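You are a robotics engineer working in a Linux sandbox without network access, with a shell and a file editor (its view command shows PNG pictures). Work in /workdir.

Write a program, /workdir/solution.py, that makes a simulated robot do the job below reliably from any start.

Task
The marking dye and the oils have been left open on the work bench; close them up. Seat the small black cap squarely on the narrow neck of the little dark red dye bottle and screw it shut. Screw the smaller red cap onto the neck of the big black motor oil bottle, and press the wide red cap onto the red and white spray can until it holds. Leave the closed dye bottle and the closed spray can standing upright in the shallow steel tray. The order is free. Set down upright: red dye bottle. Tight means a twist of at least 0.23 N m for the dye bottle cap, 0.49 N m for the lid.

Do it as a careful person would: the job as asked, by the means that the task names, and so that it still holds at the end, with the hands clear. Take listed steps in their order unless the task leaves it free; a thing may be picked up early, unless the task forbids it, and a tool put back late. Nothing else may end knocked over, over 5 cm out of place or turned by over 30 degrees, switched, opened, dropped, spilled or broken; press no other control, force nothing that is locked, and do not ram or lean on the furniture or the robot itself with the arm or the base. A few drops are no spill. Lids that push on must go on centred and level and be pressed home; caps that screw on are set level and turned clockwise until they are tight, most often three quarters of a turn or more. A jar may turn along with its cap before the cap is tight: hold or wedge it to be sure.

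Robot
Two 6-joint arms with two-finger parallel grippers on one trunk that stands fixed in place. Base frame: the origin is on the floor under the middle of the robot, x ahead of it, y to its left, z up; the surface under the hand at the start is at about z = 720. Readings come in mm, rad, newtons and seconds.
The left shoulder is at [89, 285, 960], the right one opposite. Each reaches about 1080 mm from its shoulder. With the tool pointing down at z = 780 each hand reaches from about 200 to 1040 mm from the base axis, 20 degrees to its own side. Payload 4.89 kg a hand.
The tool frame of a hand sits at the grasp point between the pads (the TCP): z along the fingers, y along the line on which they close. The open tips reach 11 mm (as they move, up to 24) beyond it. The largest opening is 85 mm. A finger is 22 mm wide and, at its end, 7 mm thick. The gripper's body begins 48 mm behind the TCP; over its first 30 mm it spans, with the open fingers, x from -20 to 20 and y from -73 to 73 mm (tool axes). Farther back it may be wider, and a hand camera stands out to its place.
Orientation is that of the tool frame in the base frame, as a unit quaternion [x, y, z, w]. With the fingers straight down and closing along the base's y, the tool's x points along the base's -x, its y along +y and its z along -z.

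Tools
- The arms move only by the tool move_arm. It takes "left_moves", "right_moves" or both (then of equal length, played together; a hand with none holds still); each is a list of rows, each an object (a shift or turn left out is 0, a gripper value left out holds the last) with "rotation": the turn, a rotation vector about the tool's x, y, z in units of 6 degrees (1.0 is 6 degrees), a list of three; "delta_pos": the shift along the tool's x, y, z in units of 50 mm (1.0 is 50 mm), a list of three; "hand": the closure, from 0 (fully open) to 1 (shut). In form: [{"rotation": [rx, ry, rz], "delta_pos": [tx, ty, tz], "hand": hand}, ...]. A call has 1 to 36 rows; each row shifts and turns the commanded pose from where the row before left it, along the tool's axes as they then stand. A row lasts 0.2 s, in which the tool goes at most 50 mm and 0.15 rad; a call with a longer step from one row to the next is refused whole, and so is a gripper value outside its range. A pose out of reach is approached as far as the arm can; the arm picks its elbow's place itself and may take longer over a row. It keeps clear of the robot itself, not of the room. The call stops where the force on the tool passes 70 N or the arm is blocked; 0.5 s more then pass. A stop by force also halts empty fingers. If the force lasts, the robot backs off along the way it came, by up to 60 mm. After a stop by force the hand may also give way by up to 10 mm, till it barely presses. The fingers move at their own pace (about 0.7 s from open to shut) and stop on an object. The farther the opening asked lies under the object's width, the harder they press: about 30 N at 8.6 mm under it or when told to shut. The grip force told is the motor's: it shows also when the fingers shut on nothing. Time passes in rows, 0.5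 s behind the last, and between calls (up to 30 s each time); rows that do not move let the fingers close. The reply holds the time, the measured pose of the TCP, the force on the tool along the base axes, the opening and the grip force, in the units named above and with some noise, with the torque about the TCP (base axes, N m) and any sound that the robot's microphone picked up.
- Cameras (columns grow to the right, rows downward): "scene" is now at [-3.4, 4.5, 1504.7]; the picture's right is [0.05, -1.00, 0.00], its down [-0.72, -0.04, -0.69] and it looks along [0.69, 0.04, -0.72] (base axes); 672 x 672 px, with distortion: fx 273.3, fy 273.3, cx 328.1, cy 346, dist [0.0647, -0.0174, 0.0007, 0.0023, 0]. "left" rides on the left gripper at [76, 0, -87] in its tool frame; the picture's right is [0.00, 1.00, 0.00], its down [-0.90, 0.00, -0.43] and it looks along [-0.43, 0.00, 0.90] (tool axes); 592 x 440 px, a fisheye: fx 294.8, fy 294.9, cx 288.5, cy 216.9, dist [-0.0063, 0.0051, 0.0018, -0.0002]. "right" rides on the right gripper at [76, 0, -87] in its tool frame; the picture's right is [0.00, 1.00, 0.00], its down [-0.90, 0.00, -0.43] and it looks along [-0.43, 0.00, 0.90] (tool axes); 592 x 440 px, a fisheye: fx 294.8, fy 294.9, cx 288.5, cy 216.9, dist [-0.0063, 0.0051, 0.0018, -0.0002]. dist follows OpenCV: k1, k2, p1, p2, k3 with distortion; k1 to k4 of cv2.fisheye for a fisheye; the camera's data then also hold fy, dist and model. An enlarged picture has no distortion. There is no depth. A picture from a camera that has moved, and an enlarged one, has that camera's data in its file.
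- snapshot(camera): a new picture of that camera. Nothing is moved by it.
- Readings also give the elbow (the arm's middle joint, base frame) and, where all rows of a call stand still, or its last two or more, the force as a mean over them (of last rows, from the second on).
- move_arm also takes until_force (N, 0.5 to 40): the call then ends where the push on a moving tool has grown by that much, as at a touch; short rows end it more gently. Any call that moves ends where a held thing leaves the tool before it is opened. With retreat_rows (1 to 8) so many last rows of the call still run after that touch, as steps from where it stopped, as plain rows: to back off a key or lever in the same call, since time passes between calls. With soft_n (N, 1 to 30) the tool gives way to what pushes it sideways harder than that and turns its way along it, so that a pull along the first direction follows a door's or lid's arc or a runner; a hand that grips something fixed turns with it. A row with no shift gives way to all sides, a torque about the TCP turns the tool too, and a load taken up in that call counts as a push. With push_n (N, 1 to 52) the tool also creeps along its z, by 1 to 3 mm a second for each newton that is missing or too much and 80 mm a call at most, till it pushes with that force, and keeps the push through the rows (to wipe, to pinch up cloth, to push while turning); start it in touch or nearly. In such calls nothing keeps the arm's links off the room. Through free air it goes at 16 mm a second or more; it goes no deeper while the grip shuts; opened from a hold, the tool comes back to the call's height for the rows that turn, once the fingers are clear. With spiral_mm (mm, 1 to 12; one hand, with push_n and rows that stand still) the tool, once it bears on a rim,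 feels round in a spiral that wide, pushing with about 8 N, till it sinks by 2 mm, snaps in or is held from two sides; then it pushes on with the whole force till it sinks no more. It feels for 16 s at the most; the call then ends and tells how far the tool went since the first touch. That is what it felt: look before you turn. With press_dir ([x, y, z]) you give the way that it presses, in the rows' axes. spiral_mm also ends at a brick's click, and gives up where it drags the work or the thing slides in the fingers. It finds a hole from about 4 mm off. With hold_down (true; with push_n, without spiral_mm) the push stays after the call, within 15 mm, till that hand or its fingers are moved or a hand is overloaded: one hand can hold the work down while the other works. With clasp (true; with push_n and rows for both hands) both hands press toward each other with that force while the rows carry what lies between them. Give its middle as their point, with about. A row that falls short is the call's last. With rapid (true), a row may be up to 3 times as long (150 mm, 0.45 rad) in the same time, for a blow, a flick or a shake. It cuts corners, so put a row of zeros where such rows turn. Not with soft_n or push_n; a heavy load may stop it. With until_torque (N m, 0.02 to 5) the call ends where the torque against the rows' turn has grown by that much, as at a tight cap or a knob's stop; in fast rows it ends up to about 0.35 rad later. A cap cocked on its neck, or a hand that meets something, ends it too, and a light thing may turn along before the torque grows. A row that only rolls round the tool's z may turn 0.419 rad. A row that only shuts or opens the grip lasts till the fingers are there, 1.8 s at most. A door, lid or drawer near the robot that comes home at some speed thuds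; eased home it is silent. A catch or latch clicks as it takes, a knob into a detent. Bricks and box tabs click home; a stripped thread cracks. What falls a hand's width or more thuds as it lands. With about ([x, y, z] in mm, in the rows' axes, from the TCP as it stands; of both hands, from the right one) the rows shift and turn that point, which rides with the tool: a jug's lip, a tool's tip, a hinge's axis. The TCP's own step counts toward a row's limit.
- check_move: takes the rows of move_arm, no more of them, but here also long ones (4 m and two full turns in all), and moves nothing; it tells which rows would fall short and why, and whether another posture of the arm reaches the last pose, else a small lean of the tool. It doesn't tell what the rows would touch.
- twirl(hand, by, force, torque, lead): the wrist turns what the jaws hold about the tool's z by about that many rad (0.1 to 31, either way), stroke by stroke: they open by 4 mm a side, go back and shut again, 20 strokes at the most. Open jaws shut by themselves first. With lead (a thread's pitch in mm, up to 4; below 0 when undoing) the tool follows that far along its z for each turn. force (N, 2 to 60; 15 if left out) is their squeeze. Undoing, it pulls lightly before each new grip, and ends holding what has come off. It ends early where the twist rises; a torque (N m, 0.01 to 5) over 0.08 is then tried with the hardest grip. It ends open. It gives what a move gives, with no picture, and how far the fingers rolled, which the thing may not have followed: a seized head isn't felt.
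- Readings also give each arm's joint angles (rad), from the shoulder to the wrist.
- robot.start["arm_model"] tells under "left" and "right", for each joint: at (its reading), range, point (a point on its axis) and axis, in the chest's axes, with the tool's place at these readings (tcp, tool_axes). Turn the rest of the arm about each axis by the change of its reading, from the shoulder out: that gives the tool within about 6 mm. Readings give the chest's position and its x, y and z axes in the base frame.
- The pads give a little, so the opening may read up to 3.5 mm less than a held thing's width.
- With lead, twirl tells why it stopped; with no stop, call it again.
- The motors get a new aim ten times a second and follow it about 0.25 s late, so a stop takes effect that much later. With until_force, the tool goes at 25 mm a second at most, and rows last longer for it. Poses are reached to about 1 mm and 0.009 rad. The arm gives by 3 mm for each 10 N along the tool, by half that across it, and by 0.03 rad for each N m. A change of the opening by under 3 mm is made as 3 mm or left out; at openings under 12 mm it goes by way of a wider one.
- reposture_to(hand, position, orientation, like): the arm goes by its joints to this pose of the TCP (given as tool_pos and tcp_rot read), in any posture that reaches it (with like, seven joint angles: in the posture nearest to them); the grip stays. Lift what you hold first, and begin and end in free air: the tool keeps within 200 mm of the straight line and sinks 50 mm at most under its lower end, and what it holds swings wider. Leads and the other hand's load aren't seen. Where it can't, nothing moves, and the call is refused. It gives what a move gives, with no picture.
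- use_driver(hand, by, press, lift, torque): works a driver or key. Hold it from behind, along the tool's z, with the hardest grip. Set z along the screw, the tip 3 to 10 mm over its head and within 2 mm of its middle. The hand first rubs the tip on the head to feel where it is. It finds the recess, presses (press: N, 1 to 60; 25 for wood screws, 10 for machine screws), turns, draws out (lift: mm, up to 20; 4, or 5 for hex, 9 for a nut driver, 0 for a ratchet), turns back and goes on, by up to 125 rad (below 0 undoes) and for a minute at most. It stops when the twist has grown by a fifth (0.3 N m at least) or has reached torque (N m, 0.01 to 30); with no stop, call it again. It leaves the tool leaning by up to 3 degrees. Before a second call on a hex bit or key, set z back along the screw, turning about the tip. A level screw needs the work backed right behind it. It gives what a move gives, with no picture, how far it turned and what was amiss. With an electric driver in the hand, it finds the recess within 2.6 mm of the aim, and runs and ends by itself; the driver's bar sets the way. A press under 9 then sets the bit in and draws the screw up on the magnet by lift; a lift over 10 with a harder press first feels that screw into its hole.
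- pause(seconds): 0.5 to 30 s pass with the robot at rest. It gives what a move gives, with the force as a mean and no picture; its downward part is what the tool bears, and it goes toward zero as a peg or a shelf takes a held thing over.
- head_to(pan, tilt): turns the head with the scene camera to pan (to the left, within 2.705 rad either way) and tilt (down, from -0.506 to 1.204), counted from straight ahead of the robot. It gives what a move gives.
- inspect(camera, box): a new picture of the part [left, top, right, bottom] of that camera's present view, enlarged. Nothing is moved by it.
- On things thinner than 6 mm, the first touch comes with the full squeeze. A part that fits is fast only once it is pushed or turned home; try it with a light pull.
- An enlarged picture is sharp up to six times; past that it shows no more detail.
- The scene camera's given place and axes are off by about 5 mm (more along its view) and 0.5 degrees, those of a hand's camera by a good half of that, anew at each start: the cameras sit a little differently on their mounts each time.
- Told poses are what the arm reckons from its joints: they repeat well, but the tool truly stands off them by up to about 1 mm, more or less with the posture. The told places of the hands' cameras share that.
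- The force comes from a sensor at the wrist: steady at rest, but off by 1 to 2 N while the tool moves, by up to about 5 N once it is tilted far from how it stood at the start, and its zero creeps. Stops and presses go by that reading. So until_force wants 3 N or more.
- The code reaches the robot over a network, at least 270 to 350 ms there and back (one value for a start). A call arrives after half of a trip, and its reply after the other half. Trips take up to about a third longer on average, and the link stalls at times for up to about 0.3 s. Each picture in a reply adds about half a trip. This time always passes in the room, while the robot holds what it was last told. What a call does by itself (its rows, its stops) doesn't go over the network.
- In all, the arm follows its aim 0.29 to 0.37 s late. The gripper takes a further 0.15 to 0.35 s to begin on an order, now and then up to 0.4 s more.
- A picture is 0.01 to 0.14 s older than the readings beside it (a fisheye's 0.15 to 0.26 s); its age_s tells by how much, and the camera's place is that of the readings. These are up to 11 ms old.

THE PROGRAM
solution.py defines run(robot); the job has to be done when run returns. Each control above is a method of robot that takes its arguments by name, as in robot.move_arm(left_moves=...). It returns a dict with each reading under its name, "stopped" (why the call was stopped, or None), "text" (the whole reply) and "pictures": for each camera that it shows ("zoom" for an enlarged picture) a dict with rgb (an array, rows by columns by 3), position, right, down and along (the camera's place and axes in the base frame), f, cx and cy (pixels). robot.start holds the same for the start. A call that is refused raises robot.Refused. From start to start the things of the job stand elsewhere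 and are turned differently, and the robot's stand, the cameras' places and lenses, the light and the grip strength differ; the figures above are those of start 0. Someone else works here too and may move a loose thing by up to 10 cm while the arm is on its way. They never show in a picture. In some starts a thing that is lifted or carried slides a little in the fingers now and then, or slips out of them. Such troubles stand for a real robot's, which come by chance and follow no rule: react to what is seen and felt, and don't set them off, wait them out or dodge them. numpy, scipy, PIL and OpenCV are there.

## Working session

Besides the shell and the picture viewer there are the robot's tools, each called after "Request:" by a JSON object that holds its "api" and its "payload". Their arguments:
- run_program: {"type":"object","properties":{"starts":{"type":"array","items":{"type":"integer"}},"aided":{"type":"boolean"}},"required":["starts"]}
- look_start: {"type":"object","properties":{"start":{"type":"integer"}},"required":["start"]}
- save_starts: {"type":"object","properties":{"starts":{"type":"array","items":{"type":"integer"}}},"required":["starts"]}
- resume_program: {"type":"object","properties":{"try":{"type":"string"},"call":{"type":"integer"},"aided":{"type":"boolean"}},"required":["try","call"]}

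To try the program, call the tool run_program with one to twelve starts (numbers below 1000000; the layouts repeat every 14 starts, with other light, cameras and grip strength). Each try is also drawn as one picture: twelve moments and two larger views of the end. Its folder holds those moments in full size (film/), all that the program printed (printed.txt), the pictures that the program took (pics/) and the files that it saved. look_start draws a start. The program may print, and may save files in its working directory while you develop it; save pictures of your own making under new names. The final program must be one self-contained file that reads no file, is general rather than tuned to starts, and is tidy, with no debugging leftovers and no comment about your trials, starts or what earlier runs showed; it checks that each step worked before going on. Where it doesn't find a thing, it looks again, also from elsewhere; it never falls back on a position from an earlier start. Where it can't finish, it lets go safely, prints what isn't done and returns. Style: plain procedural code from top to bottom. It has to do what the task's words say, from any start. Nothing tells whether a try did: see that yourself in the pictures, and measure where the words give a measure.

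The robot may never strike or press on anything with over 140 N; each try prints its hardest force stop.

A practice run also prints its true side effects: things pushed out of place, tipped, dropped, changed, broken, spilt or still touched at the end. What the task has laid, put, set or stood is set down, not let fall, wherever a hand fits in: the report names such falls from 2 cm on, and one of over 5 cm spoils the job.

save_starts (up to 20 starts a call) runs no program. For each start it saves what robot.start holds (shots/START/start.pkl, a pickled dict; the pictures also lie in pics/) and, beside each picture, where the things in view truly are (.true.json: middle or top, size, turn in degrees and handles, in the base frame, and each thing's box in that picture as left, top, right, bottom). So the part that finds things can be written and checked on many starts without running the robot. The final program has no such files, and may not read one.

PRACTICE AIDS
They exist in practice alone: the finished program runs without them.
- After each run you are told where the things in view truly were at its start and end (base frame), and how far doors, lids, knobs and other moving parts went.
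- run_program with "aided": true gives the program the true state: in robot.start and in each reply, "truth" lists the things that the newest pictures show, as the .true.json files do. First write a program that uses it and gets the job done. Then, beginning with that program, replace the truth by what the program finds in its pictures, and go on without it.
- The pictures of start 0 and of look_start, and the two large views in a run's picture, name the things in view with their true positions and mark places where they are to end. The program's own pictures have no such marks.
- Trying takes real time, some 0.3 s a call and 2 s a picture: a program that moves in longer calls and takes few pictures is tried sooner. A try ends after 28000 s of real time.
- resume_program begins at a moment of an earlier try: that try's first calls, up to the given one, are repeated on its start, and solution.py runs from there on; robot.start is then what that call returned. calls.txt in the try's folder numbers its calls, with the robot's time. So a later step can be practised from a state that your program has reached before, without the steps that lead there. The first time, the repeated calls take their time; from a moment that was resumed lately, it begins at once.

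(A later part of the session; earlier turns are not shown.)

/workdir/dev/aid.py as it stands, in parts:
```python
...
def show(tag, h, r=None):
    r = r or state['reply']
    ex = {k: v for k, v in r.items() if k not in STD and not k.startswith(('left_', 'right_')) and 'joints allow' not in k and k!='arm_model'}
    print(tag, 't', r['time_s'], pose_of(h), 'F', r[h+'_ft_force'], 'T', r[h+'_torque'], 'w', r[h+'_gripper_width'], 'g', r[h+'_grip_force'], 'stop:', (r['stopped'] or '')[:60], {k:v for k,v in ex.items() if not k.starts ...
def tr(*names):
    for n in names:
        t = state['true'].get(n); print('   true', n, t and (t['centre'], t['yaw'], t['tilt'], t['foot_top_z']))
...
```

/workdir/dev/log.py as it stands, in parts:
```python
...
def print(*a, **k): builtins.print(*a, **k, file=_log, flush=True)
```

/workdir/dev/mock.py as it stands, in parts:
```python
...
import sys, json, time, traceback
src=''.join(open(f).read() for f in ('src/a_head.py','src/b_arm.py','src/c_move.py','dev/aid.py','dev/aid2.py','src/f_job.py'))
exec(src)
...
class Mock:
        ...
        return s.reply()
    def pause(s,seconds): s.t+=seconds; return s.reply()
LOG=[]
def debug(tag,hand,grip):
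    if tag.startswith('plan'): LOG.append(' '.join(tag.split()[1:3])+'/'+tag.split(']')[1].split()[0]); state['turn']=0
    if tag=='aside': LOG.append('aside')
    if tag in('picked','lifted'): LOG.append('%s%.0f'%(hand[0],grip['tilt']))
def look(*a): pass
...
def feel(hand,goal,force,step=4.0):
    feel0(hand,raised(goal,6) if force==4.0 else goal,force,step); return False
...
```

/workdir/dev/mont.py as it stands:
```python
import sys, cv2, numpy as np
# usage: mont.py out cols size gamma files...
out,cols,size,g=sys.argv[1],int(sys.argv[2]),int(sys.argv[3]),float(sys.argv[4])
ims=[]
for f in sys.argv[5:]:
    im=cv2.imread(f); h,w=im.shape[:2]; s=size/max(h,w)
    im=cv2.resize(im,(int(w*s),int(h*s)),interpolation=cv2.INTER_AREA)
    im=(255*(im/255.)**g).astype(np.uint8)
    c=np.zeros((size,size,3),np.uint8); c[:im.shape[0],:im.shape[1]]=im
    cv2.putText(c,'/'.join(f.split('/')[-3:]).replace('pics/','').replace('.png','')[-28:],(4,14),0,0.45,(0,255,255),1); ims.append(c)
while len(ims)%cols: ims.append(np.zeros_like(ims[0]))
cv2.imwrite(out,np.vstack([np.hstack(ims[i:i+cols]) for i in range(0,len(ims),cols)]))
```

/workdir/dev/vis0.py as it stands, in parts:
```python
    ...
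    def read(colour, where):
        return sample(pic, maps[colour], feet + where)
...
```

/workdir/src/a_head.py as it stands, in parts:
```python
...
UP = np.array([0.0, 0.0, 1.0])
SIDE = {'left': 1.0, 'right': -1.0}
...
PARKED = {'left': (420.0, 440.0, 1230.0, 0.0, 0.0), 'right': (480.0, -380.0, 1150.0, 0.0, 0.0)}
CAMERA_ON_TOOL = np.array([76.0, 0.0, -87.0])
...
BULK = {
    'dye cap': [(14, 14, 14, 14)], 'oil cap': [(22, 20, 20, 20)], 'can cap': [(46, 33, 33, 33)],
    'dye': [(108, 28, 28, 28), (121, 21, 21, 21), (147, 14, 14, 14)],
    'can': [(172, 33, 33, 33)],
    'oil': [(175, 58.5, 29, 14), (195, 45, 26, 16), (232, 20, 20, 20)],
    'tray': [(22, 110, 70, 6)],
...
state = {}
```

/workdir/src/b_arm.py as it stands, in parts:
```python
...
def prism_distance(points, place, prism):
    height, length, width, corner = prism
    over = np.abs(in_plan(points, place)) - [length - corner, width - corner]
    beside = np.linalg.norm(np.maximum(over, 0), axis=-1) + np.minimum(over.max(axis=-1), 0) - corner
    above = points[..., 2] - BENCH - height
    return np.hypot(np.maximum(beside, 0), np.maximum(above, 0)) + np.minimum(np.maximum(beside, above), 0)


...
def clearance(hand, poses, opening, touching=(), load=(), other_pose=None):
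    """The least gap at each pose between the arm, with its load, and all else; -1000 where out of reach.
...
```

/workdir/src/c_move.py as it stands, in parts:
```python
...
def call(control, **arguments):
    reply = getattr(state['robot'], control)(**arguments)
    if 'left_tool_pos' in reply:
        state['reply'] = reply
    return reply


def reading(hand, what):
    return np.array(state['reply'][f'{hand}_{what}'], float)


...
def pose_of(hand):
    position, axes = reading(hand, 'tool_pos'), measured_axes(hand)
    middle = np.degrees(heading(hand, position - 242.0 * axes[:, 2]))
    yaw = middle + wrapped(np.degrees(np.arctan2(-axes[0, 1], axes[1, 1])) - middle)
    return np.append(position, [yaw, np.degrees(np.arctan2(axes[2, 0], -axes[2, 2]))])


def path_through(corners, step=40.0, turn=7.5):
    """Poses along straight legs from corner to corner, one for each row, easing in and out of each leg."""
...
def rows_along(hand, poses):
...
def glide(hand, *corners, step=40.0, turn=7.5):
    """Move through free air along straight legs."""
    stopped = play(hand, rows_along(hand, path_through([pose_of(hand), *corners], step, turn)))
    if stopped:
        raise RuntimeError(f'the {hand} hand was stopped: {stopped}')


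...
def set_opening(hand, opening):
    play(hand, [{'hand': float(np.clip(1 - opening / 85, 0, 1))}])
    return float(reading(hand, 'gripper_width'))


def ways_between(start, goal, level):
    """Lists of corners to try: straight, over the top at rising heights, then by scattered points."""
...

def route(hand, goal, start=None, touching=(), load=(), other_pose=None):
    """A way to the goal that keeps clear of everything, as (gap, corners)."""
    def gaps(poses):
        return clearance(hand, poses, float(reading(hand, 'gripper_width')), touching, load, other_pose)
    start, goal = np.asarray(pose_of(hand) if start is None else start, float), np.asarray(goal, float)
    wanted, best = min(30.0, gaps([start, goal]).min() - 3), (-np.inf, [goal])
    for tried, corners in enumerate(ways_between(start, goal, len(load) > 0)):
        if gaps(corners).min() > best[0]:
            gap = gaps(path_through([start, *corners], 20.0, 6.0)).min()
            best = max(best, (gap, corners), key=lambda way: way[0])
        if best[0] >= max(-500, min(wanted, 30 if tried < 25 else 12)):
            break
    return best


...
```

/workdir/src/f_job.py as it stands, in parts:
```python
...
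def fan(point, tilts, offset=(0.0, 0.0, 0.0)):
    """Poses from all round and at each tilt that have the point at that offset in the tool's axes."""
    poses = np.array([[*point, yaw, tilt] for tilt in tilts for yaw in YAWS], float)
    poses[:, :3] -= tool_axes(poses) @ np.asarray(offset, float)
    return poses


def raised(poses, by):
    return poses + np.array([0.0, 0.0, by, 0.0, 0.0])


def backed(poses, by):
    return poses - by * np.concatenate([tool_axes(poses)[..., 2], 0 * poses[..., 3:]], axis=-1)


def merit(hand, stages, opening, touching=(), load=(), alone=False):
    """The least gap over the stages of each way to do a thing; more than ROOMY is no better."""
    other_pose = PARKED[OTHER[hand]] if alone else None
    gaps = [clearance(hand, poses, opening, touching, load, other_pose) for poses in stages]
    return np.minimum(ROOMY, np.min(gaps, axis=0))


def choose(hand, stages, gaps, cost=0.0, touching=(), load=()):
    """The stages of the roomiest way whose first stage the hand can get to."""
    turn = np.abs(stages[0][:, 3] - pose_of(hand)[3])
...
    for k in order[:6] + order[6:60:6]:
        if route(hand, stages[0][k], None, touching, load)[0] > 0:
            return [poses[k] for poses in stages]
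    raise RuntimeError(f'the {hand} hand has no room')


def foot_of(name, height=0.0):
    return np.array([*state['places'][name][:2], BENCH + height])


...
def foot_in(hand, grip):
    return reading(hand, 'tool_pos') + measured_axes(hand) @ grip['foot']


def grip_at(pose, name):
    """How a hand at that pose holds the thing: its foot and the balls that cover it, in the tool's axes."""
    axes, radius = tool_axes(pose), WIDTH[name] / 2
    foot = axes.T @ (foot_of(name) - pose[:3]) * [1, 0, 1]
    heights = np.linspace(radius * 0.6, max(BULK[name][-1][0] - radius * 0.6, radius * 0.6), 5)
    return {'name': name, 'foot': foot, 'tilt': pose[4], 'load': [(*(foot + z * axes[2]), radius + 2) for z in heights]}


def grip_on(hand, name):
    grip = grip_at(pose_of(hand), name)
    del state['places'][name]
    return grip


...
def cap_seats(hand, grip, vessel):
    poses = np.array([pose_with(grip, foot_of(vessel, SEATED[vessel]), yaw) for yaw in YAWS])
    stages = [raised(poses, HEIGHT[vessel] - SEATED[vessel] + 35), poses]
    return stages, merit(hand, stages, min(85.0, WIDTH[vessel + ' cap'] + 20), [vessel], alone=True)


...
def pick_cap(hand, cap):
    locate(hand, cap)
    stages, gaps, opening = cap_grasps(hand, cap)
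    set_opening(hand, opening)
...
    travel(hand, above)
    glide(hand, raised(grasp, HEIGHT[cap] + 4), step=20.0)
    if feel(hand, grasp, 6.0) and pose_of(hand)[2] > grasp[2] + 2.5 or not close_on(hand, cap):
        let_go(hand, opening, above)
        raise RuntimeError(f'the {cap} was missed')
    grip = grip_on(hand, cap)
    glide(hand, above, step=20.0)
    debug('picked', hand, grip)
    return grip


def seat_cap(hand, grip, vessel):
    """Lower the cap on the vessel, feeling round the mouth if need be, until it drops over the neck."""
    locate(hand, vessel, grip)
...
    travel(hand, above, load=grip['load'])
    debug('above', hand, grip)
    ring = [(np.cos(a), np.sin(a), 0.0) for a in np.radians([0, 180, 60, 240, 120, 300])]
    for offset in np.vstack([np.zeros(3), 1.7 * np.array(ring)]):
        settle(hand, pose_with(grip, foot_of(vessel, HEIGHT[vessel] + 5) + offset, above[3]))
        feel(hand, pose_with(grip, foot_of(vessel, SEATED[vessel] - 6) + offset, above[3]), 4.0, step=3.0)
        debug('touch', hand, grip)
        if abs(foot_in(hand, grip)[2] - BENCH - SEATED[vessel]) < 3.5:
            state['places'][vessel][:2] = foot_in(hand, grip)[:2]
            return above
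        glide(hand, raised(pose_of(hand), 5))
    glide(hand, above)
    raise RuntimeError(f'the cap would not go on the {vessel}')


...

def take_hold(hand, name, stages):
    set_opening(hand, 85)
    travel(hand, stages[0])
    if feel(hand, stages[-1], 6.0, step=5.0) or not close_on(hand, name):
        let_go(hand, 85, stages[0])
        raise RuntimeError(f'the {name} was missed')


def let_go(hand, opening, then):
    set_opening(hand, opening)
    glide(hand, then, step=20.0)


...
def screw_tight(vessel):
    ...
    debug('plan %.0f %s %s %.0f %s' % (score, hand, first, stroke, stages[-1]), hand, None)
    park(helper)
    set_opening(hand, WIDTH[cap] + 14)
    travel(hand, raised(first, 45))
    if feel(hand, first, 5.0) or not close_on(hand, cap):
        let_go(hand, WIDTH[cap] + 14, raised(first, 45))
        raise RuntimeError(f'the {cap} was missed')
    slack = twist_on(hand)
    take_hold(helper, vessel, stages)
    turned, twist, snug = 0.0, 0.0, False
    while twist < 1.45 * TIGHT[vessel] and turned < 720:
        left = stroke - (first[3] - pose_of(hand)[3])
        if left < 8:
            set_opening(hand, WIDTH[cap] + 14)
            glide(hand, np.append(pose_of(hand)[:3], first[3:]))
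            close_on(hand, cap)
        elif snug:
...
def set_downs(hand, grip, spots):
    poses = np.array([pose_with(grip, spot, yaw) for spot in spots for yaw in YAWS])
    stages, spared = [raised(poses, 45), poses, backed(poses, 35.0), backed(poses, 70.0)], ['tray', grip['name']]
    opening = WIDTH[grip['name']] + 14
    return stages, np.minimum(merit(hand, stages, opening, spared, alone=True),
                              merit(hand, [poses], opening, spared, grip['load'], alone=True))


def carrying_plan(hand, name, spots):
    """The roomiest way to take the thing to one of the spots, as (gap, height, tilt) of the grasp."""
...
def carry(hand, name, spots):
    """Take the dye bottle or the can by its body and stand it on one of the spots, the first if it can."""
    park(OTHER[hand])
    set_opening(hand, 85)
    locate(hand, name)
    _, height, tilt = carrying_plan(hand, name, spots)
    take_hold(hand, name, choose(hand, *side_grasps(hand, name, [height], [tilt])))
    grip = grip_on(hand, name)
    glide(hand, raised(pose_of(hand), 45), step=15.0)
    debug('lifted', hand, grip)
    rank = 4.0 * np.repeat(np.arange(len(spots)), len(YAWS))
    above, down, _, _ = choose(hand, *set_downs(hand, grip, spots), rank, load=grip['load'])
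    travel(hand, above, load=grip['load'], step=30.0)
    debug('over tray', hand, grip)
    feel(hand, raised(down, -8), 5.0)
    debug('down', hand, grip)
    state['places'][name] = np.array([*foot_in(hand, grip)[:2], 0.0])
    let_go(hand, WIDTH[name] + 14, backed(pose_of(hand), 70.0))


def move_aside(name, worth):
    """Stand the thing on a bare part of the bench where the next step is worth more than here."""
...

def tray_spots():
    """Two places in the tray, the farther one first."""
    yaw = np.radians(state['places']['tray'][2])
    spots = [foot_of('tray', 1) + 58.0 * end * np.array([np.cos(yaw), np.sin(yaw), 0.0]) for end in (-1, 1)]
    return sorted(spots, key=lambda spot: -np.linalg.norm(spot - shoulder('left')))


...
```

```bash
cd /workdir && cat > dev/lg.sh <<'E'
sed 's/stopped in row/row/; s/(\(right\|left\) hand): the force on the tool change//; s/stop:  {}//; s/  */ /g' "$@" | cut -c1-175
E
for s in 24 17; do echo == $s; sh dev/lg.sh runs/019_start$s/log.txt | tail -n +2; done
```

```text
== 24
closed t 29.7 [ 294.7 -189.5 752. 10.1 -0.35] F [-0.6, -0.4, 6.6] T [0.04, -0.15, 0.0] w 57.2 g 37.4 
picked t 31.8 [ 293.9 -189.8 820.1 10.1 0.25] F [0.1, -0.5, 0.0] T [0.07, 0.0, -0.03] w 57.2 g 36.9 
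 held err [ 0.17 0.11 -1.11] tilt 1
above t 39.4 [ 415.7 -370.8 948.9 10.21 -0.32] F [1.2, 0.1, 0.7] T [0.01, 0.17, -0.02] w 57.2 g 36.5 
 held err [ 1.06 0.08 10.1 ] tilt 0
touch t 46.0 [ 416.4 -371. 877.3 10.1 -0.14] F [0.0, -0.1, 1.6] T [0.03, -0.01, 0.01] w 64.8 g 38.9 
touch t 55.3 [ 417.1 -370.2 876.8 9.98 -0.56] F [0.1, -0.3, 1.4] T [0.05, 0.02, -0.01] w 64.8 g 39.0 
touch t 64.6 [ 414.5 -370.2 876.6 9.98 -0.21] F [0.0, -0.4, 1.2] T [0.07, -0.01, 0.0] w 64.8 g 38.9 
touch t 74.3 [ 416.2 -369. 876.8 10.1 -0.72] F [0.0, -0.3, 0.8] T [0.07, 0.01, 0.01] w 64.8 g 39.5 
touch t 81.4 [ 415.7 -372.2 877.4 10.1 -0.32] F [0.2, -0.9, 1.3] T [0.14, 0.02, 0.0] w 64.8 g 38.0 
touch t 91.0 [ 415.5 -369.5 877.6 10.1 -0.48] F [0.3, -0.7, 1.1] T [0.11, 0.03, -0.01] w 64.8 g 38.9 
touch t 100.5 [ 416.5 -372.2 876.3 10.1 -0.45] F [0.1, -0.3, 0.4] T [0.06, 0.0, 0.0] w 64.8 g 38.8 
== 17
closed t 32.0 [ 205. -140.2 751.3 -0.11 -0.23] F [-0.4, 1.0, -0.5] T [-0.14, -0.06, 0.0] w 59.1 g 26.7 
picked t 34.2 [ 205.1 -140. 821.2 -0.11 0.34] F [-0.1, 0.2, 0.3] T [-0.03, -0.01, 0.0] w 59.1 g 26.9 
 held err [0.21 0.19 0.1 ] tilt 1
above t 41.5 [ 259.2 -249.9 947.8 -0.12 -0.23] F [-0.4, 0.1, -0.6] T [-0.02, -0.05, 0.01] w 58.7 g 25.8 
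 held err [-1.2 0.09 1.5 ] tilt 0
touch t 50.3 [ 259.7 -250.2 879.6 -0.12 -0.23] F [0.5, 0.8, 0.7] T [-0.07, 0.04, 0.01] w 65.3 g 27.6 stop: row 16 {}
pressed t 54.7 [ 260.6 -250.3 875.3 -0.35 -0.46] F [-1.1, -1.1, 21.7] T [-0.15, 0.02, -0.06] w 65.3 g 27.9 stop: {'heard': 'snap'}
pulled 3.7 t 59.4 [ 258.8 -250.4 877.7 0.23 -0.11] F [-0.4, -0.5, -3.3] T [0.06, -0.07, -0.01] w 65.3 g 27.4 
back t 61.3 [ 258.8 -250.2 875.6 0.23 -0.11] F [-0.8, -0.3, 0.0] T [0.02, -0.08, -0.01] w 65.3 g 27.7 stop: row 6 d {}
closed t 82.3 [199. -0.1 747.8 -0. 14.14] F [-0.4, -1.0, -0.6] T [0.14, -0.07, -0.02] w 39.6 g 27.7 
picked t 84.5 [198. -0.4 817.5 -0. 14.14] F [-0.6, 0.1, -0.1] T [-0.01, -0.11, -0.01] w 39.6 g 27.5 
 held err [0. 0.4 0.3] tilt 0
above t 91.6 [ 366.8 -114.6 1006.1 0.01 14.25] F [0.3, -0.5, 0.2] T [0.09, 0.01, -0.02] w 39.6 g 27.4 
 held err [ 0.26 -0.34 -0.31] tilt 0
touch t 99.5 [ 365.9 -114.3 955.1 -0.03 13.89] F [-0.3, 0.0, 0.4] T [0.04, -0.04, -0.04] w 39.6 g 28.0 stop: row 11 {}
closed t 125.5 [ 224.7 100. 744.6 -140.38 0.19] F [0.2, -0.1, 0.3] T [0.01, 0.03, 0.01] w 27.1 g 27.4 
picked t 127.7 [ 224.5 100.8 814.2 -139.87 -0.12] F [0.1, 0.0, 0.2] T [0.0, 0.02, 0.0] w 27.1 g 27.5 
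 held err [0.33 0.24 0.4 ] tilt 1
above t 132.7 [ 292.5 102.6 919.2 -139.87 0.32] F [-0.4, 0.2, -0.1] T [-0.03, -0.06, 0.01] w 27.1 g 28.1 
 held err [0.25 0.25 0.4 ] tilt 0
touch t 137.5 [ 293.3 102.9 875.9 -140.12 0.19] F [0.7, -0.1, 0.8] T [0.01, 0.13, 0.0] w 27.1 g 27.3 stop: row 8 d {}
closed t 165.4 [ 262.3 -250. 831.2 -190.09 -59.9 ] F [0.3, 2.3, 0.7] T [0.16, -0.1, 0.15] w 66.0 g 27.5 
lifted t 167.4 [ 261.7 -249.8 876. -190.18 -59.87] F [0.7, 2.2, -2.8] T [-0.11, -0.09, 0.25] w 66.0 g 27.9 
 held err [ 0.54 -0.25 -0.8 ] tilt 1
over tray t 178.1 [812.6 154.6 877.7 -39.71 -60.11] F [-0.4, 1.5, -4.4] T [-0.3, -0.13, -0.16] w 66.0 g 28.0 
 held err [ 0.17 0.71 -0.52] tilt 0
down t 182.2 [814. 152. 835.2 -39.71 -60.11] F [0.3, 1.7, -2.7] T [-0.3, -0.04, -0.2] w 65.7 g 27.7 stop: row 15 d {}
 held err [ 0.77 0.31 -0.02] tilt 0
plan 28 left [294. 103. 876.8 20. 0. ] 100 [299.97 99.55 809.22 -30. 80. ] t 192.3 [352.6 53.4 943. -39.73 0.11] F [0.2, 0.5, -0.4] T [-0.07, 0.03, -0.02] w 79.9 g 0.0 
closed t 205.8 [293.5 103.1 877.4 19.92 0.15] F [0.5, 0.8, 0.4] T [-0.08, 0.07, 0.0] w 27.1 g 28.2 
closed t 223.8 [299.9 99.4 809. -29.68 79.95] F [-0.6, -2.8, -1.7] T [0.21, 0.14, -0.39] w 54.5 g 27.9 
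turned 100 twist 0.020 left 100 t 231.2 [294.1 102.8 876.9 -79.77 0.25] F [-2.2, -0.4, -1.8] T [0.0, -0.07, 0.02] w 27.1 g 27.6 
closed t 241.2 [294.1 103. 877.1 19.7 0.43] F [-0.7, 0.9, 0.2] T [-0.02, -0.05, 0.0] w 27.1 g 27.7 
turned 100 twist -0.010 left 0 t 242.6 [294.1 103. 877.1 19.7 0.43] F [-0.6, 0.5, 0.4] T [0.02, -0.07, -0.01] w 27.1 g 27.4 
turned 199 twist 0.020 left 100 t 249.0 [293.6 102.5 876.2 -79.7 0.16] F [-0.6, -1.6, -0.2] T [-0.04, -0.02, 0.02] w 27.1 g 27.6 
closed t 258.6 [293.4 102.6 877.7 19.58 0.09] F [0.4, 1.1, 0.1] T [0.0, 0.07, 0.0] w 27.1 g 27.6 
turned 199 twist -0.010 left 0 t 260.0 [293.4 102.6 877.7 19.58 0.09] F [0.3, 1.3, 0.1] T [-0.01, 0.06, -0.01] w 27.1 g 28.4 
turned 250 twist -0.170 left 100 t 264.6 [293.4 102.7 877.1 -30.49 0.11] F [-0.3, -0.2, 0.9] T [0.0, 0.01, -0.17] w 27.1 g 27.7 
turned 253 twist 0.200 left 50 t 267.4 [293.5 102.9 877.1 -33.83 0.14] F [0.6, 0.3, 0.1] T [-0.02, 0.03, 0.2] w 27.1 g 27.9 
turned 257 twist 0.250 left 46 t 270.2 [293.5 102.9 877. -37.81 0.04] F [-0.1, -0.3, 0.0] T [0.02, 0.02, 0.25] w 27.1 g 27.9 
turned 261 twist 0.320 left 42 t 273.0 [293.5 102.9 877. -41.47 0.04] F [0.1, 0.3, 1.0] T [-0.08, 0.04, 0.32] w 27.1 g 27.6 
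turned 265 twist 0.380 left 39 t 275.8 [293.6 102.9 876.9 -45.54 0.04] F [-0.1, -0.4, 1.0] T [0.02, 0.01, 0.38] w 27.1 g 27.9 
closed t 308.7 [ 296.1 108.1 809.5 -109.82 -59.88] F [-0.4, 2.7, 0.1] T [-0.19, -0.11, 0.16] w 55.1 g 27.7 
```

```bash
cd /workdir && ls runs/019_start24/pics/*zoom.png | tail -5; python3 dev/mont.py dev/a.png 4 420 0.8 $(ls runs/019_start24/pics/*zoom.png | tail -4); sh dev/lg.sh runs/019_start14/log.txt runs/019_start15/log.txt runs/019_start18/log.txt | grep -E "held err|^closed.* w 5[5-9]|pulled|MOVED|^plan" | awk '{ if ($1=="held") printf "%s;", substr($0,10); else print }'
```

```text
runs/019_start24/pics/008_zoom.png
runs/019_start24/pics/011_zoom.png
runs/019_start24/pics/022_zoom.png
runs/019_start24/pics/025_zoom.png
runs/019_start24/pics/027_zoom.png
closed t 29.6 [451.4 -89.4 752.4 -39.77 0.25] F [0.7, 0.1, 3.5] T [-0.05, 0.11, 0.01] w 57.5 g 40.8 
 [-0.07 0.44 0.3 ] tilt 0; [-0.73 -0.75 0.3 ] tilt 0;pulled 3.4 t 57.2 [ 402.1 -252.6 883.5 -39.77 0.15] F [-0.2, -0.4, -2.9] T [0.02, -0.03, 0.02] w 65.6 g 43.5 
 [ 0.12 0.31 -0.4 ] tilt 1; [-0.21 0.48 0.1 ] tilt 0; [ 0. 0.6 -0.3] tilt 0; [ 0.4 -0.55 -0.5 ] tilt 0; [-0.32 0.16 0.22] tilt 0; [ 0.05 0.42 -0.04] tilt 0; [0.49 0.38 0.01] tilt 0;closed t 214.9 [509.7 307.1 798.6 -30.1 -45.04] F [2.6, 0.4, 1.2] T [-0.01, 0.41, -0.15] w 55.8 g 42.6 
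 [0.36 0.21 0.19] tilt 0; [-0.11 -0.42 -0.3 ] tilt 0; [0.16 0.24 0.01] tilt 0;plan 28 right [456. 101. 876.8 110. 0. ] 100 [459.45 106.97 809.22 60. 80. ] t 233.1 [522.1 63.2 941.3 -30.02 -0.06] F [-1.1, 0.2, -0.2] T [-0.05, -0.16, 0.04] w 70.0 g 0.1 
closed t 262.6 [460.2 106.9 809.5 60.14 79.91] F [2.1, -1.3, -3.2] T [-0.36, 0.33, -0.38] w 55.8 g 43.2 
 [-0.17 0.45 0.6 ] tilt 0;closed t 30.8 [210.7 -94.8 752.6 0.11 -0.11] F [-0.2, -0.3, 5.7] T [-0.06, 0.01, 0.01] w 58.1 g 39.2 
 [-0.2 -0.36 0.1 ] tilt 0; [ 0.2 -0.43 -0.01] tilt 0;pulled 4.1 t 59.6 [ 359. -118.6 883.3 -0. -0.23] F [0.0, -0.1, -3.7] T [0.04, 0.0, 0.01] w 65.9 g 40.9 
 [-0. -0.65 0.3 ] tilt 0; [ 0.25 -0.25 -0.2 ] tilt 0; [ 0.02 0.11 -0.5 ] tilt 0; [ 0.55 -0.19 -0.4 ] tilt 0; [-0.15 -0.87 0.3 ] tilt 0; [ 0.39 -0.19 -0.26] tilt 0; [ 0.54 0.17 -0.01] tilt 0;plan 26 right [333. 238. 876.8 50. 0. ] 50 [338.7 241.29 810.39 30. 70. ] t 200.5 [408.8 238.1 940. -0. 0.23] F [-0.1, -0.8, 0.1] T [0.13, -0.05, 0.0] w 85.3 g 0.0 
closed t 228.6 [338.5 241. 810.7 30.18 69.98] F [-2.7, 5.8, 0.1] T [-0.26, -0.2, 0.71] w 55.1 g 40.3 
closed t 346.1 [340.3 236.9 797.2 -0.08 62.26] F [-1.4, 4.2, 0.3] T [-0.3, -0.21, 0.51] w 55.6 g 40.3 
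 [-0.3 -1.08 -0.2 ] tilt 0;closed t 34.0 [ 274. -140.4 753.1 39.85 -7.44] F [0.6, 0.3, 3.2] T [0.07, -0.1, -0.01] w 58.5 g 31.8 
 [ 0.51 0.06 -0.8 ] tilt 1; [0.3 0.75 0.1 ] tilt 0;pulled 3.9 t 62.9 [ 409. -267.8 880.7 59.68 -7.32] F [0.1, 0.1, -3.2] T [-0.02, 0.01, 0.0] w 65.2 g 32.8 
 [ 0.1 -0.51 0.1 ] tilt 0; [-0.28 -0.92 -0.1 ] tilt 1; [ 0.45 -0.25 0.2 ] tilt 1; [ 0.38 -0.1 0.8 ] tilt 0; [-0.5 0.4 -0. ] tilt 0; [-0.15 -0.32 0.21] tilt 0; [-0.35 0.08 0.01] tilt 0; [ 0.47 -0.08 -0.33] tilt 0; [-0.31 -0.18 -1.53] tilt 0; [-0.58 -0.19 -0.92] tilt 0;plan 28 left [380. 252. 876.8 10. 0. ] 100 [385.28 247.57 809.22 -40. 80. ] t 255.5 [452.1 277.6 943.2 20.15 0.15] F [0.1, -0.2, 0.6] T [0.05, 0.04, 0.02] w 80.1 g 0.1 
 [ 0.15 -0.71 0.4 ] tilt 0; [-0.42 -0.22 -0.92] tilt 0; [-0.01 -0.06 -0.2 ] tilt 0;plan 32 left [ 377. -145. 953.1 70. 0. ] 280 [ 380.76 -180.8 810. -84. 65. ] t 395.9 [ 436.2 -98. 1024.7 40.13 -0.29] F [-0.6, 0.0, 0.2] T [0.01, -0.08, 0.02] w 70.3 g 0.0 
closed t 423.0 [ 380.6 -180.6 810.3 -84.04 64.94] F [-0.9, 2.9, 0.0] T [-0.17, -0.05, -0.14] w 56.3 g 32.3 
```

View /workdir/dev/a.png

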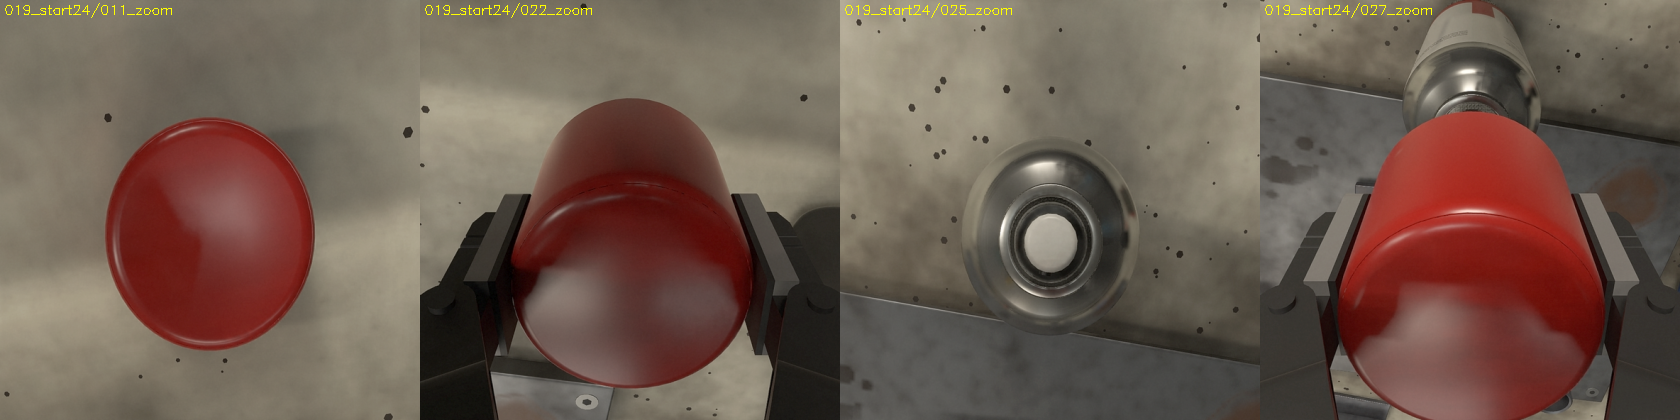

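```bash
cd /workdir
python3 - <<'E'
s=open('src/c_move.py').read()
a=s.index('def route(')
s=s[:a]+'''def robot_agrees(hand, corners):
    """Whether the robot itself finds the whole way in reach and clear of its own body."""
    poses = path_through([pose_of(hand), *corners])
    poses = poses[::-1][::int(np.ceil(len(poses) / 36))][::-1]
    return 'fall short' not in call('check_move', **{f'{hand}_moves': rows_along(hand, poses)})['text']


def route(hand, goal, start=None, touching=(), load=(), other_pose=None):
    """A way to the goal that keeps clear of everything, as (gap, corners)."""
    def gaps(poses):
        return clearance(hand, poses, float(reading(hand, 'gripper_width')), touching, load, other_pose)
    first, goal = np.asarray(pose_of(hand) if start is None else start, float), np.asarray(goal, float)
    least = min(TIGHT_GAP, gaps(first)[0] - 3)
    wanted, best, refusals = gaps([first, goal]).min() - 3, (-np.inf, None), 0
    for tried, corners in enumerate(ways_between(first, goal, len(load) > 0)):
        if gaps(corners).min() > max(best[0], least):
            gap = gaps(path_through([first, *corners], 20.0, 6.0)[1:]).min(initial=np.inf)
            if gap > max(best[0], least):
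                if start is None and not robot_agrees(hand, corners):
                    refusals += 1
                else:
                    best = (gap, corners)
        if refusals > 8 or best[0] >= min(wanted, 30 if tried < 25 else 12):
            break
    return best


def travel(hand, goal, load=(), step=40.0):
    _, corners = route(hand, goal, load=load)
    if corners is None:
        raise RuntimeError(f'there is no clear way for the {hand} hand')
    glide(hand, *corners, step=step)


def park(hand):
    if np.abs(pose_of(hand) - PARKED[hand]).max() > 5:
        travel(hand, PARKED[hand])
'''
open('src/c_move.py','w').write(s)

s=open('src/f_job.py').read()
a=s.index('def choose('); b=s.index('def foot_of(')
s=s[:a]+'''def go_to_best(hand, stages, gaps, cost=0.0, load=()):
    """Travel to the first stage of the roomiest way that the hand can get to; return that way's stages."""
    turn = np.abs(stages[0][:, 3] - pose_of(hand)[3])
    order = [k for k in np.argsort(cost + 0.02 * turn - gaps) if gaps[k] > TIGHT_GAP]
    for k in order[:4] + order[4:60:7]:
        _, corners = route(hand, stages[0][k], load=load)
        if corners is not None and robot_agrees(hand, corners + [poses[k] for poses in stages[1:]]):
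            glide(hand, *corners, step=30.0 if len(load) else 40.0)
            return [poses[k] for poses in stages]
    raise RuntimeError(f'the {hand} hand has no room')


'''+s[b:]
s=s.replace("""    above, _, grasp = choose(hand, stages, gaps, 0.4 * np.abs(stages[0][:, 4]), [cap])
    travel(hand, above)
""","""    above, _, grasp = go_to_best(hand, stages, gaps, 0.4 * np.abs(stages[0][:, 4]))
    debug('before', hand, None, cap)
""")
s=s.replace("""    above, _ = choose(hand, *cap_seats(hand, grip, vessel), load=grip['load'])
    travel(hand, above, load=grip['load'])
""","""    above, _ = go_to_best(hand, *cap_seats(hand, grip, vessel), load=grip['load'])
""")
s=s.replace("""def take_hold(hand, name, stages):
    set_opening(hand, 85)
    travel(hand, stages[0])
""","""def take_hold(hand, name, stages):
    debug('before', hand, None, name)
""")
s=s.replace("    take_hold(helper, vessel, stages)","    set_opening(helper, 85)\n    travel(helper, stages[0])\n    take_hold(helper, vessel, stages)")
s=s.replace("take_hold(hand, name, choose(","take_hold(hand, name, go_to_best(")
s=s.replace("""    above, down, _, _ = choose(hand, *set_downs(hand, grip, spots), rank, load=grip['load'])
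    travel(hand, above, load=grip['load'], step=30.0)
""","""    _, down, _, _ = go_to_best(hand, *set_downs(hand, grip, spots), rank, load=grip['load'])
""")
s=s.replace("""    del state['places'][name]
    return grip""","""    state['held'] = (hand, grip, foot_of(name))
    del state['places'][name]
    return grip""")
s=s.replace("""def let_go(hand, opening, then):
""","""def let_go(hand, opening, then):
    state.pop('held', None)
""")
a=s.index('def tray_spots(')
s=s[:a]+'''def tray_ends():
    yaw = np.radians(state['places']['tray'][2])
    return [foot_of('tray', TRAY_FLOOR) + 58.0 * end * np.array([np.cos(yaw), np.sin(yaw), 0.0]) for end in (-1, 1)]


def landing_room(name, spot):
    grips = [grip_at(fan(foot_of(name, height), [tilt], (0, 0, 7))[0], name) for height, tilt in CARRIES[name][:2]]
    return max(set_downs('left', grip, [spot])[1].max() for grip in grips)


def tray_spots(name):
    """The two ends of the tray, first the one that leaves the most room for the other thing."""
    other, ends, places = 'dye' if name == 'can' else 'can', tray_ends(), dict(state['places'])
    rooms = []
    for spot, rest in (ends, ends[::-1]):
        rooms.append(landing_room(name, spot))
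        if other in places and prism_distance(foot_of(other), places['tray'], BULK['tray'][0]) > 0:
            state['places'][name] = np.array([*spot[:2], 0.0])
            rooms[-1] = min(rooms[-1], landing_room(other, rest))
            state['places'][name] = places[name]
    return [ends[int(np.argmax(rooms))]]


def stand_in_tray(name):
    def room():
        return carrying_plan('left', name, spots)[0]
    park('right')
    find_tray()
    spots = tray_spots(name)
    if room() < 8:
        move_aside(name, room)
    carry('left', name, spots)


def recover():
    if 'held' in state:
        hand, grip, home = state['held']
        debug('recover', hand, None, grip['name'])
        if float(reading(hand, 'gripper_width')) > WIDTH[grip['name']] - 10 and float(reading(hand, 'grip_force')) > 8:
            _, down, _, _ = go_to_best(hand, *set_downs(hand, grip, [home]), load=grip['load'])
            feel(hand, raised(down, -12), 5.0)
        state['places'][grip['name']] = np.array([*home[:2], 0.0])
        let_go(hand, 85, backed(pose_of(hand), 70.0))
    for hand in SIDE:
        set_opening(hand, 85)
    for hand in SIDE:
        park(hand)
    survey()


def run(robot):
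    begin(robot)
    row = [foot_of(name) for name in ('dye cap', 'oil cap', 'can cap', 'can')]
    state['bare'] = [a + (b - a) * part for a, b in zip(row, row[1:]) for part in (0.0, 0.5)] + [row[-1]]
    for step, name in ((put_cap_on, 'can'), (put_cap_on, 'oil'), (put_cap_on, 'dye'), (stand_in_tray, 'can'),
                       (screw_tight, 'dye'), (stand_in_tray, 'dye'), (screw_tight, 'oil')):
        for _ in range(3):
            try:
                step(name)
                break
            except RuntimeError as trouble:
                print('TROUBLE', step.__name__, name, trouble)
                recover()
        else:
            break
    park('left')
    park('right')
    finish()
'''
open('src/f_job.py','w').write(s)
E
cat > dev/aid2.py <<'E'
WIDTH = {'dye cap': 28, 'oil cap': 40, 'can cap': 66, 'dye': 56, 'oil': 58, 'can': 66}
HEIGHT = {'dye cap': 14, 'oil cap': 22, 'can cap': 46, 'dye': 139, 'oil': 223, 'can': 162}
TIP_HEIGHT = {'dye cap': 1.0, 'oil cap': 3.0, 'can cap': 25.0}
SEATED = {'dye': 132.0, 'oil': 207.5, 'can': 131.0}
TIGHT = {'dye': 0.23, 'oil': 0.49}
HOLDS = {'dye': ((70, 88), (-70, 70, 80, 90)), 'oil': ((90, 120, 145), (-80, -65, -50, 50, 65, 80))}
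CARRIES = {'dye': ((74, -45), (86, -60), (74, 45), (74, 62)), 'can': ((108, -60), (112, -70), (100, 62))}
ROOMY, TIGHT_GAP, LEAD, TRAY_FLOOR = 25.0, 3.0, 3.5, 4.0
YAWS = np.arange(-260.0, 261.0, 10.0)
PICS = []
def keep(label, pic):
    if pic: PICS.append((label, pic))
    return pic
def watched(label, camera, point, half):
    old = dict(state['places'])
    pic = keep(label, look(camera, point, half))
    if 'held' in state: state['places'].pop(state['held'][1]['name'], None)
    for n in old:
        if np.linalg.norm(old[n][:2] - state['places'][n][:2]) > 6: print('MOVED', n, old[n], state['places'][n], 'seen at', label, state['reply']['time_s'], state['true'][n]['tilt'])
    return pic
def locate(hand, name, grip=None):
    load = grip['load'] if grip else ()
    for i in range(3):
        top = foot_of(name, HEIGHT[name])
        poses = np.vstack([fan(top + h * UP, [grip['tilt'] if grip else 0], CAMERA_ON_TOOL) for h in (170, 250, 340)])
        gaps = merit(hand, [poses], float(reading(hand, 'gripper_width')), (), load)
        go_to_best(hand, [poses], gaps, 0.05 * poses[:, 2], load=load)
        watched('nadir ' + name, hand, top, 0.32)
        watched('wide ' + name, hand, top, 0.8)
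        if np.linalg.norm(top[:2] - state['places'][name][:2]) < 10: break
def find_tray():
    set_opening('left', 85)
    top = foot_of('tray', 22)
    poses = np.vstack([fan(top + h * UP, [0, -15, -30], CAMERA_ON_TOOL + [0, 0, 0]) for h in (300,)])
    go_to_best('left', [poses], merit('left', [poses], 85.0), 0.2 * np.abs(poses[:, 4]))
    watched('tray', 'left', top, 0.6)
def debug(tag, hand, grip, name=None):
    show(tag, hand)
    if name in state['places']: watched(tag + ' ' + name, hand, foot_of(name, HEIGHT[name] * 0.7), 0.5)
    if grip and tag in ('picked', 'above', 'lifted', 'over tray', 'down'):
        watched(tag + ' ' + grip['name'], hand, foot_in(hand, grip), 0.4 if 'cap' in grip['name'] else 0.75)
        t = state['true'].get(grip['name'])
        if t: print('     held err', np.array([*t['centre'][:2], t['foot_top_z'][0]]) - foot_in(hand, grip), 'tilt', t['tilt'])
def survey():
    watched('zone', 'scene', (430, -20, 760), 0.58); watched('far', 'scene', (850, 180, 720), 0.25)
def calibrate(hand):
    for yaw, tilt, h in ((-120, 0, 170), (0, 0, 170), (120, 0, 170), (90, 20, 190), (-90, -20, 190), (-90, 0, 280), (90, 0, 280)):
        top = foot_of('oil', HEIGHT['oil'])
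        poses = fan(top + h * UP, [tilt], CAMERA_ON_TOOL)
        try: go_to_best(hand, [poses], merit(hand, [poses], 85.0), 0.5 * np.abs(poses[:, 3] - yaw))
        except RuntimeError as e: print('no view', yaw, tilt, h); continue
        watched('cal ' + hand, hand, top, 0.3)
        if h == 170: watched('calwide ' + hand, hand, top, 0.8)
    park(hand)
begin0 = begin
def begin(robot):
    begin0(robot); survey()
    if CAL: calibrate('left'); calibrate('right')
    for x, y in ((260, -100), (330, 80), (400, -50)):
        if all(n in state['places'] for n in WIDTH): break
        travel('right', (x + 60, y, 1030, 20, 0)); watched('scan', 'right', (x, y, 720), 0.6)
    print(state['places'])
def finish():
    survey(); tr('dye', 'can', 'oil', 'oil cap', 'dye cap', 'can cap', 'tray')
    pickle.dump(PICS, open('p.pkl', 'wb'))
CAL = True
E
python3 - <<'E'
s=open('/workdir/dev/mock.py').read()
s=s.replace("def debug(tag,hand,grip):","def finish(): pass\ndef survey(): pass\ndef recover(): raise IndexError('gave up')\ndef debug(tag,hand,grip,name=None):").replace("    def pause(s","    def check_move(s,**k): return {'text':''}\n    def pause(s")
open('/workdir/dev/mock.py','w').write(s)
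E
export OMP_NUM_THREADS=1 OPENBLAS_NUM_THREADS=1; (python3 dev/mock.py 0:56:2 > /tmp/a.txt & python3 dev/mock.py 1:56:2 > /tmp/b.txt; wait); cat /tmp/a.txt /tmp/b.txt | grep -c ok;  cat /tmp/a.txt /tmp/b.txt | grep -E "FAIL|TROUBLE"
```

```text
50
TROUBLE stand_in_tray can the left hand has no room
20 oil->[361.  77.] FAIL gave up in ['recover'] ['r0', 'l0', 'l-0', 'l-70'] sim 137 cpu 9
TROUBLE stand_in_tray can the left hand has no room
11  FAIL gave up in ['recover'] ['r-0', 'r-7', 'l0'] sim 112 cpu 3
TROUBLE stand_in_tray can the left hand has no room
25 can cap->[333. -60.] FAIL gave up in ['recover'] ['r0', 'r7', 'l0'] sim 107 cpu 3
TROUBLE stand_in_tray can the left hand has no room
27 dye->[301. 270.] FAIL gave up in ['recover'] ['r-0', 'l0', 'l-22', 'l-70'] sim 144 cpu 9
TROUBLE stand_in_tray can the left hand has no room
39 oil->[462.  76.] FAIL gave up in ['recover'] ['r-0', 'l0', 'l-14'] sim 117 cpu 3
TROUBLE stand_in_tray can the left hand has no room
53 can->[ 376. -257.] FAIL gave up in ['recover'] ['r-7', 'r-7', 'l0'] sim 112 cpu 3
```

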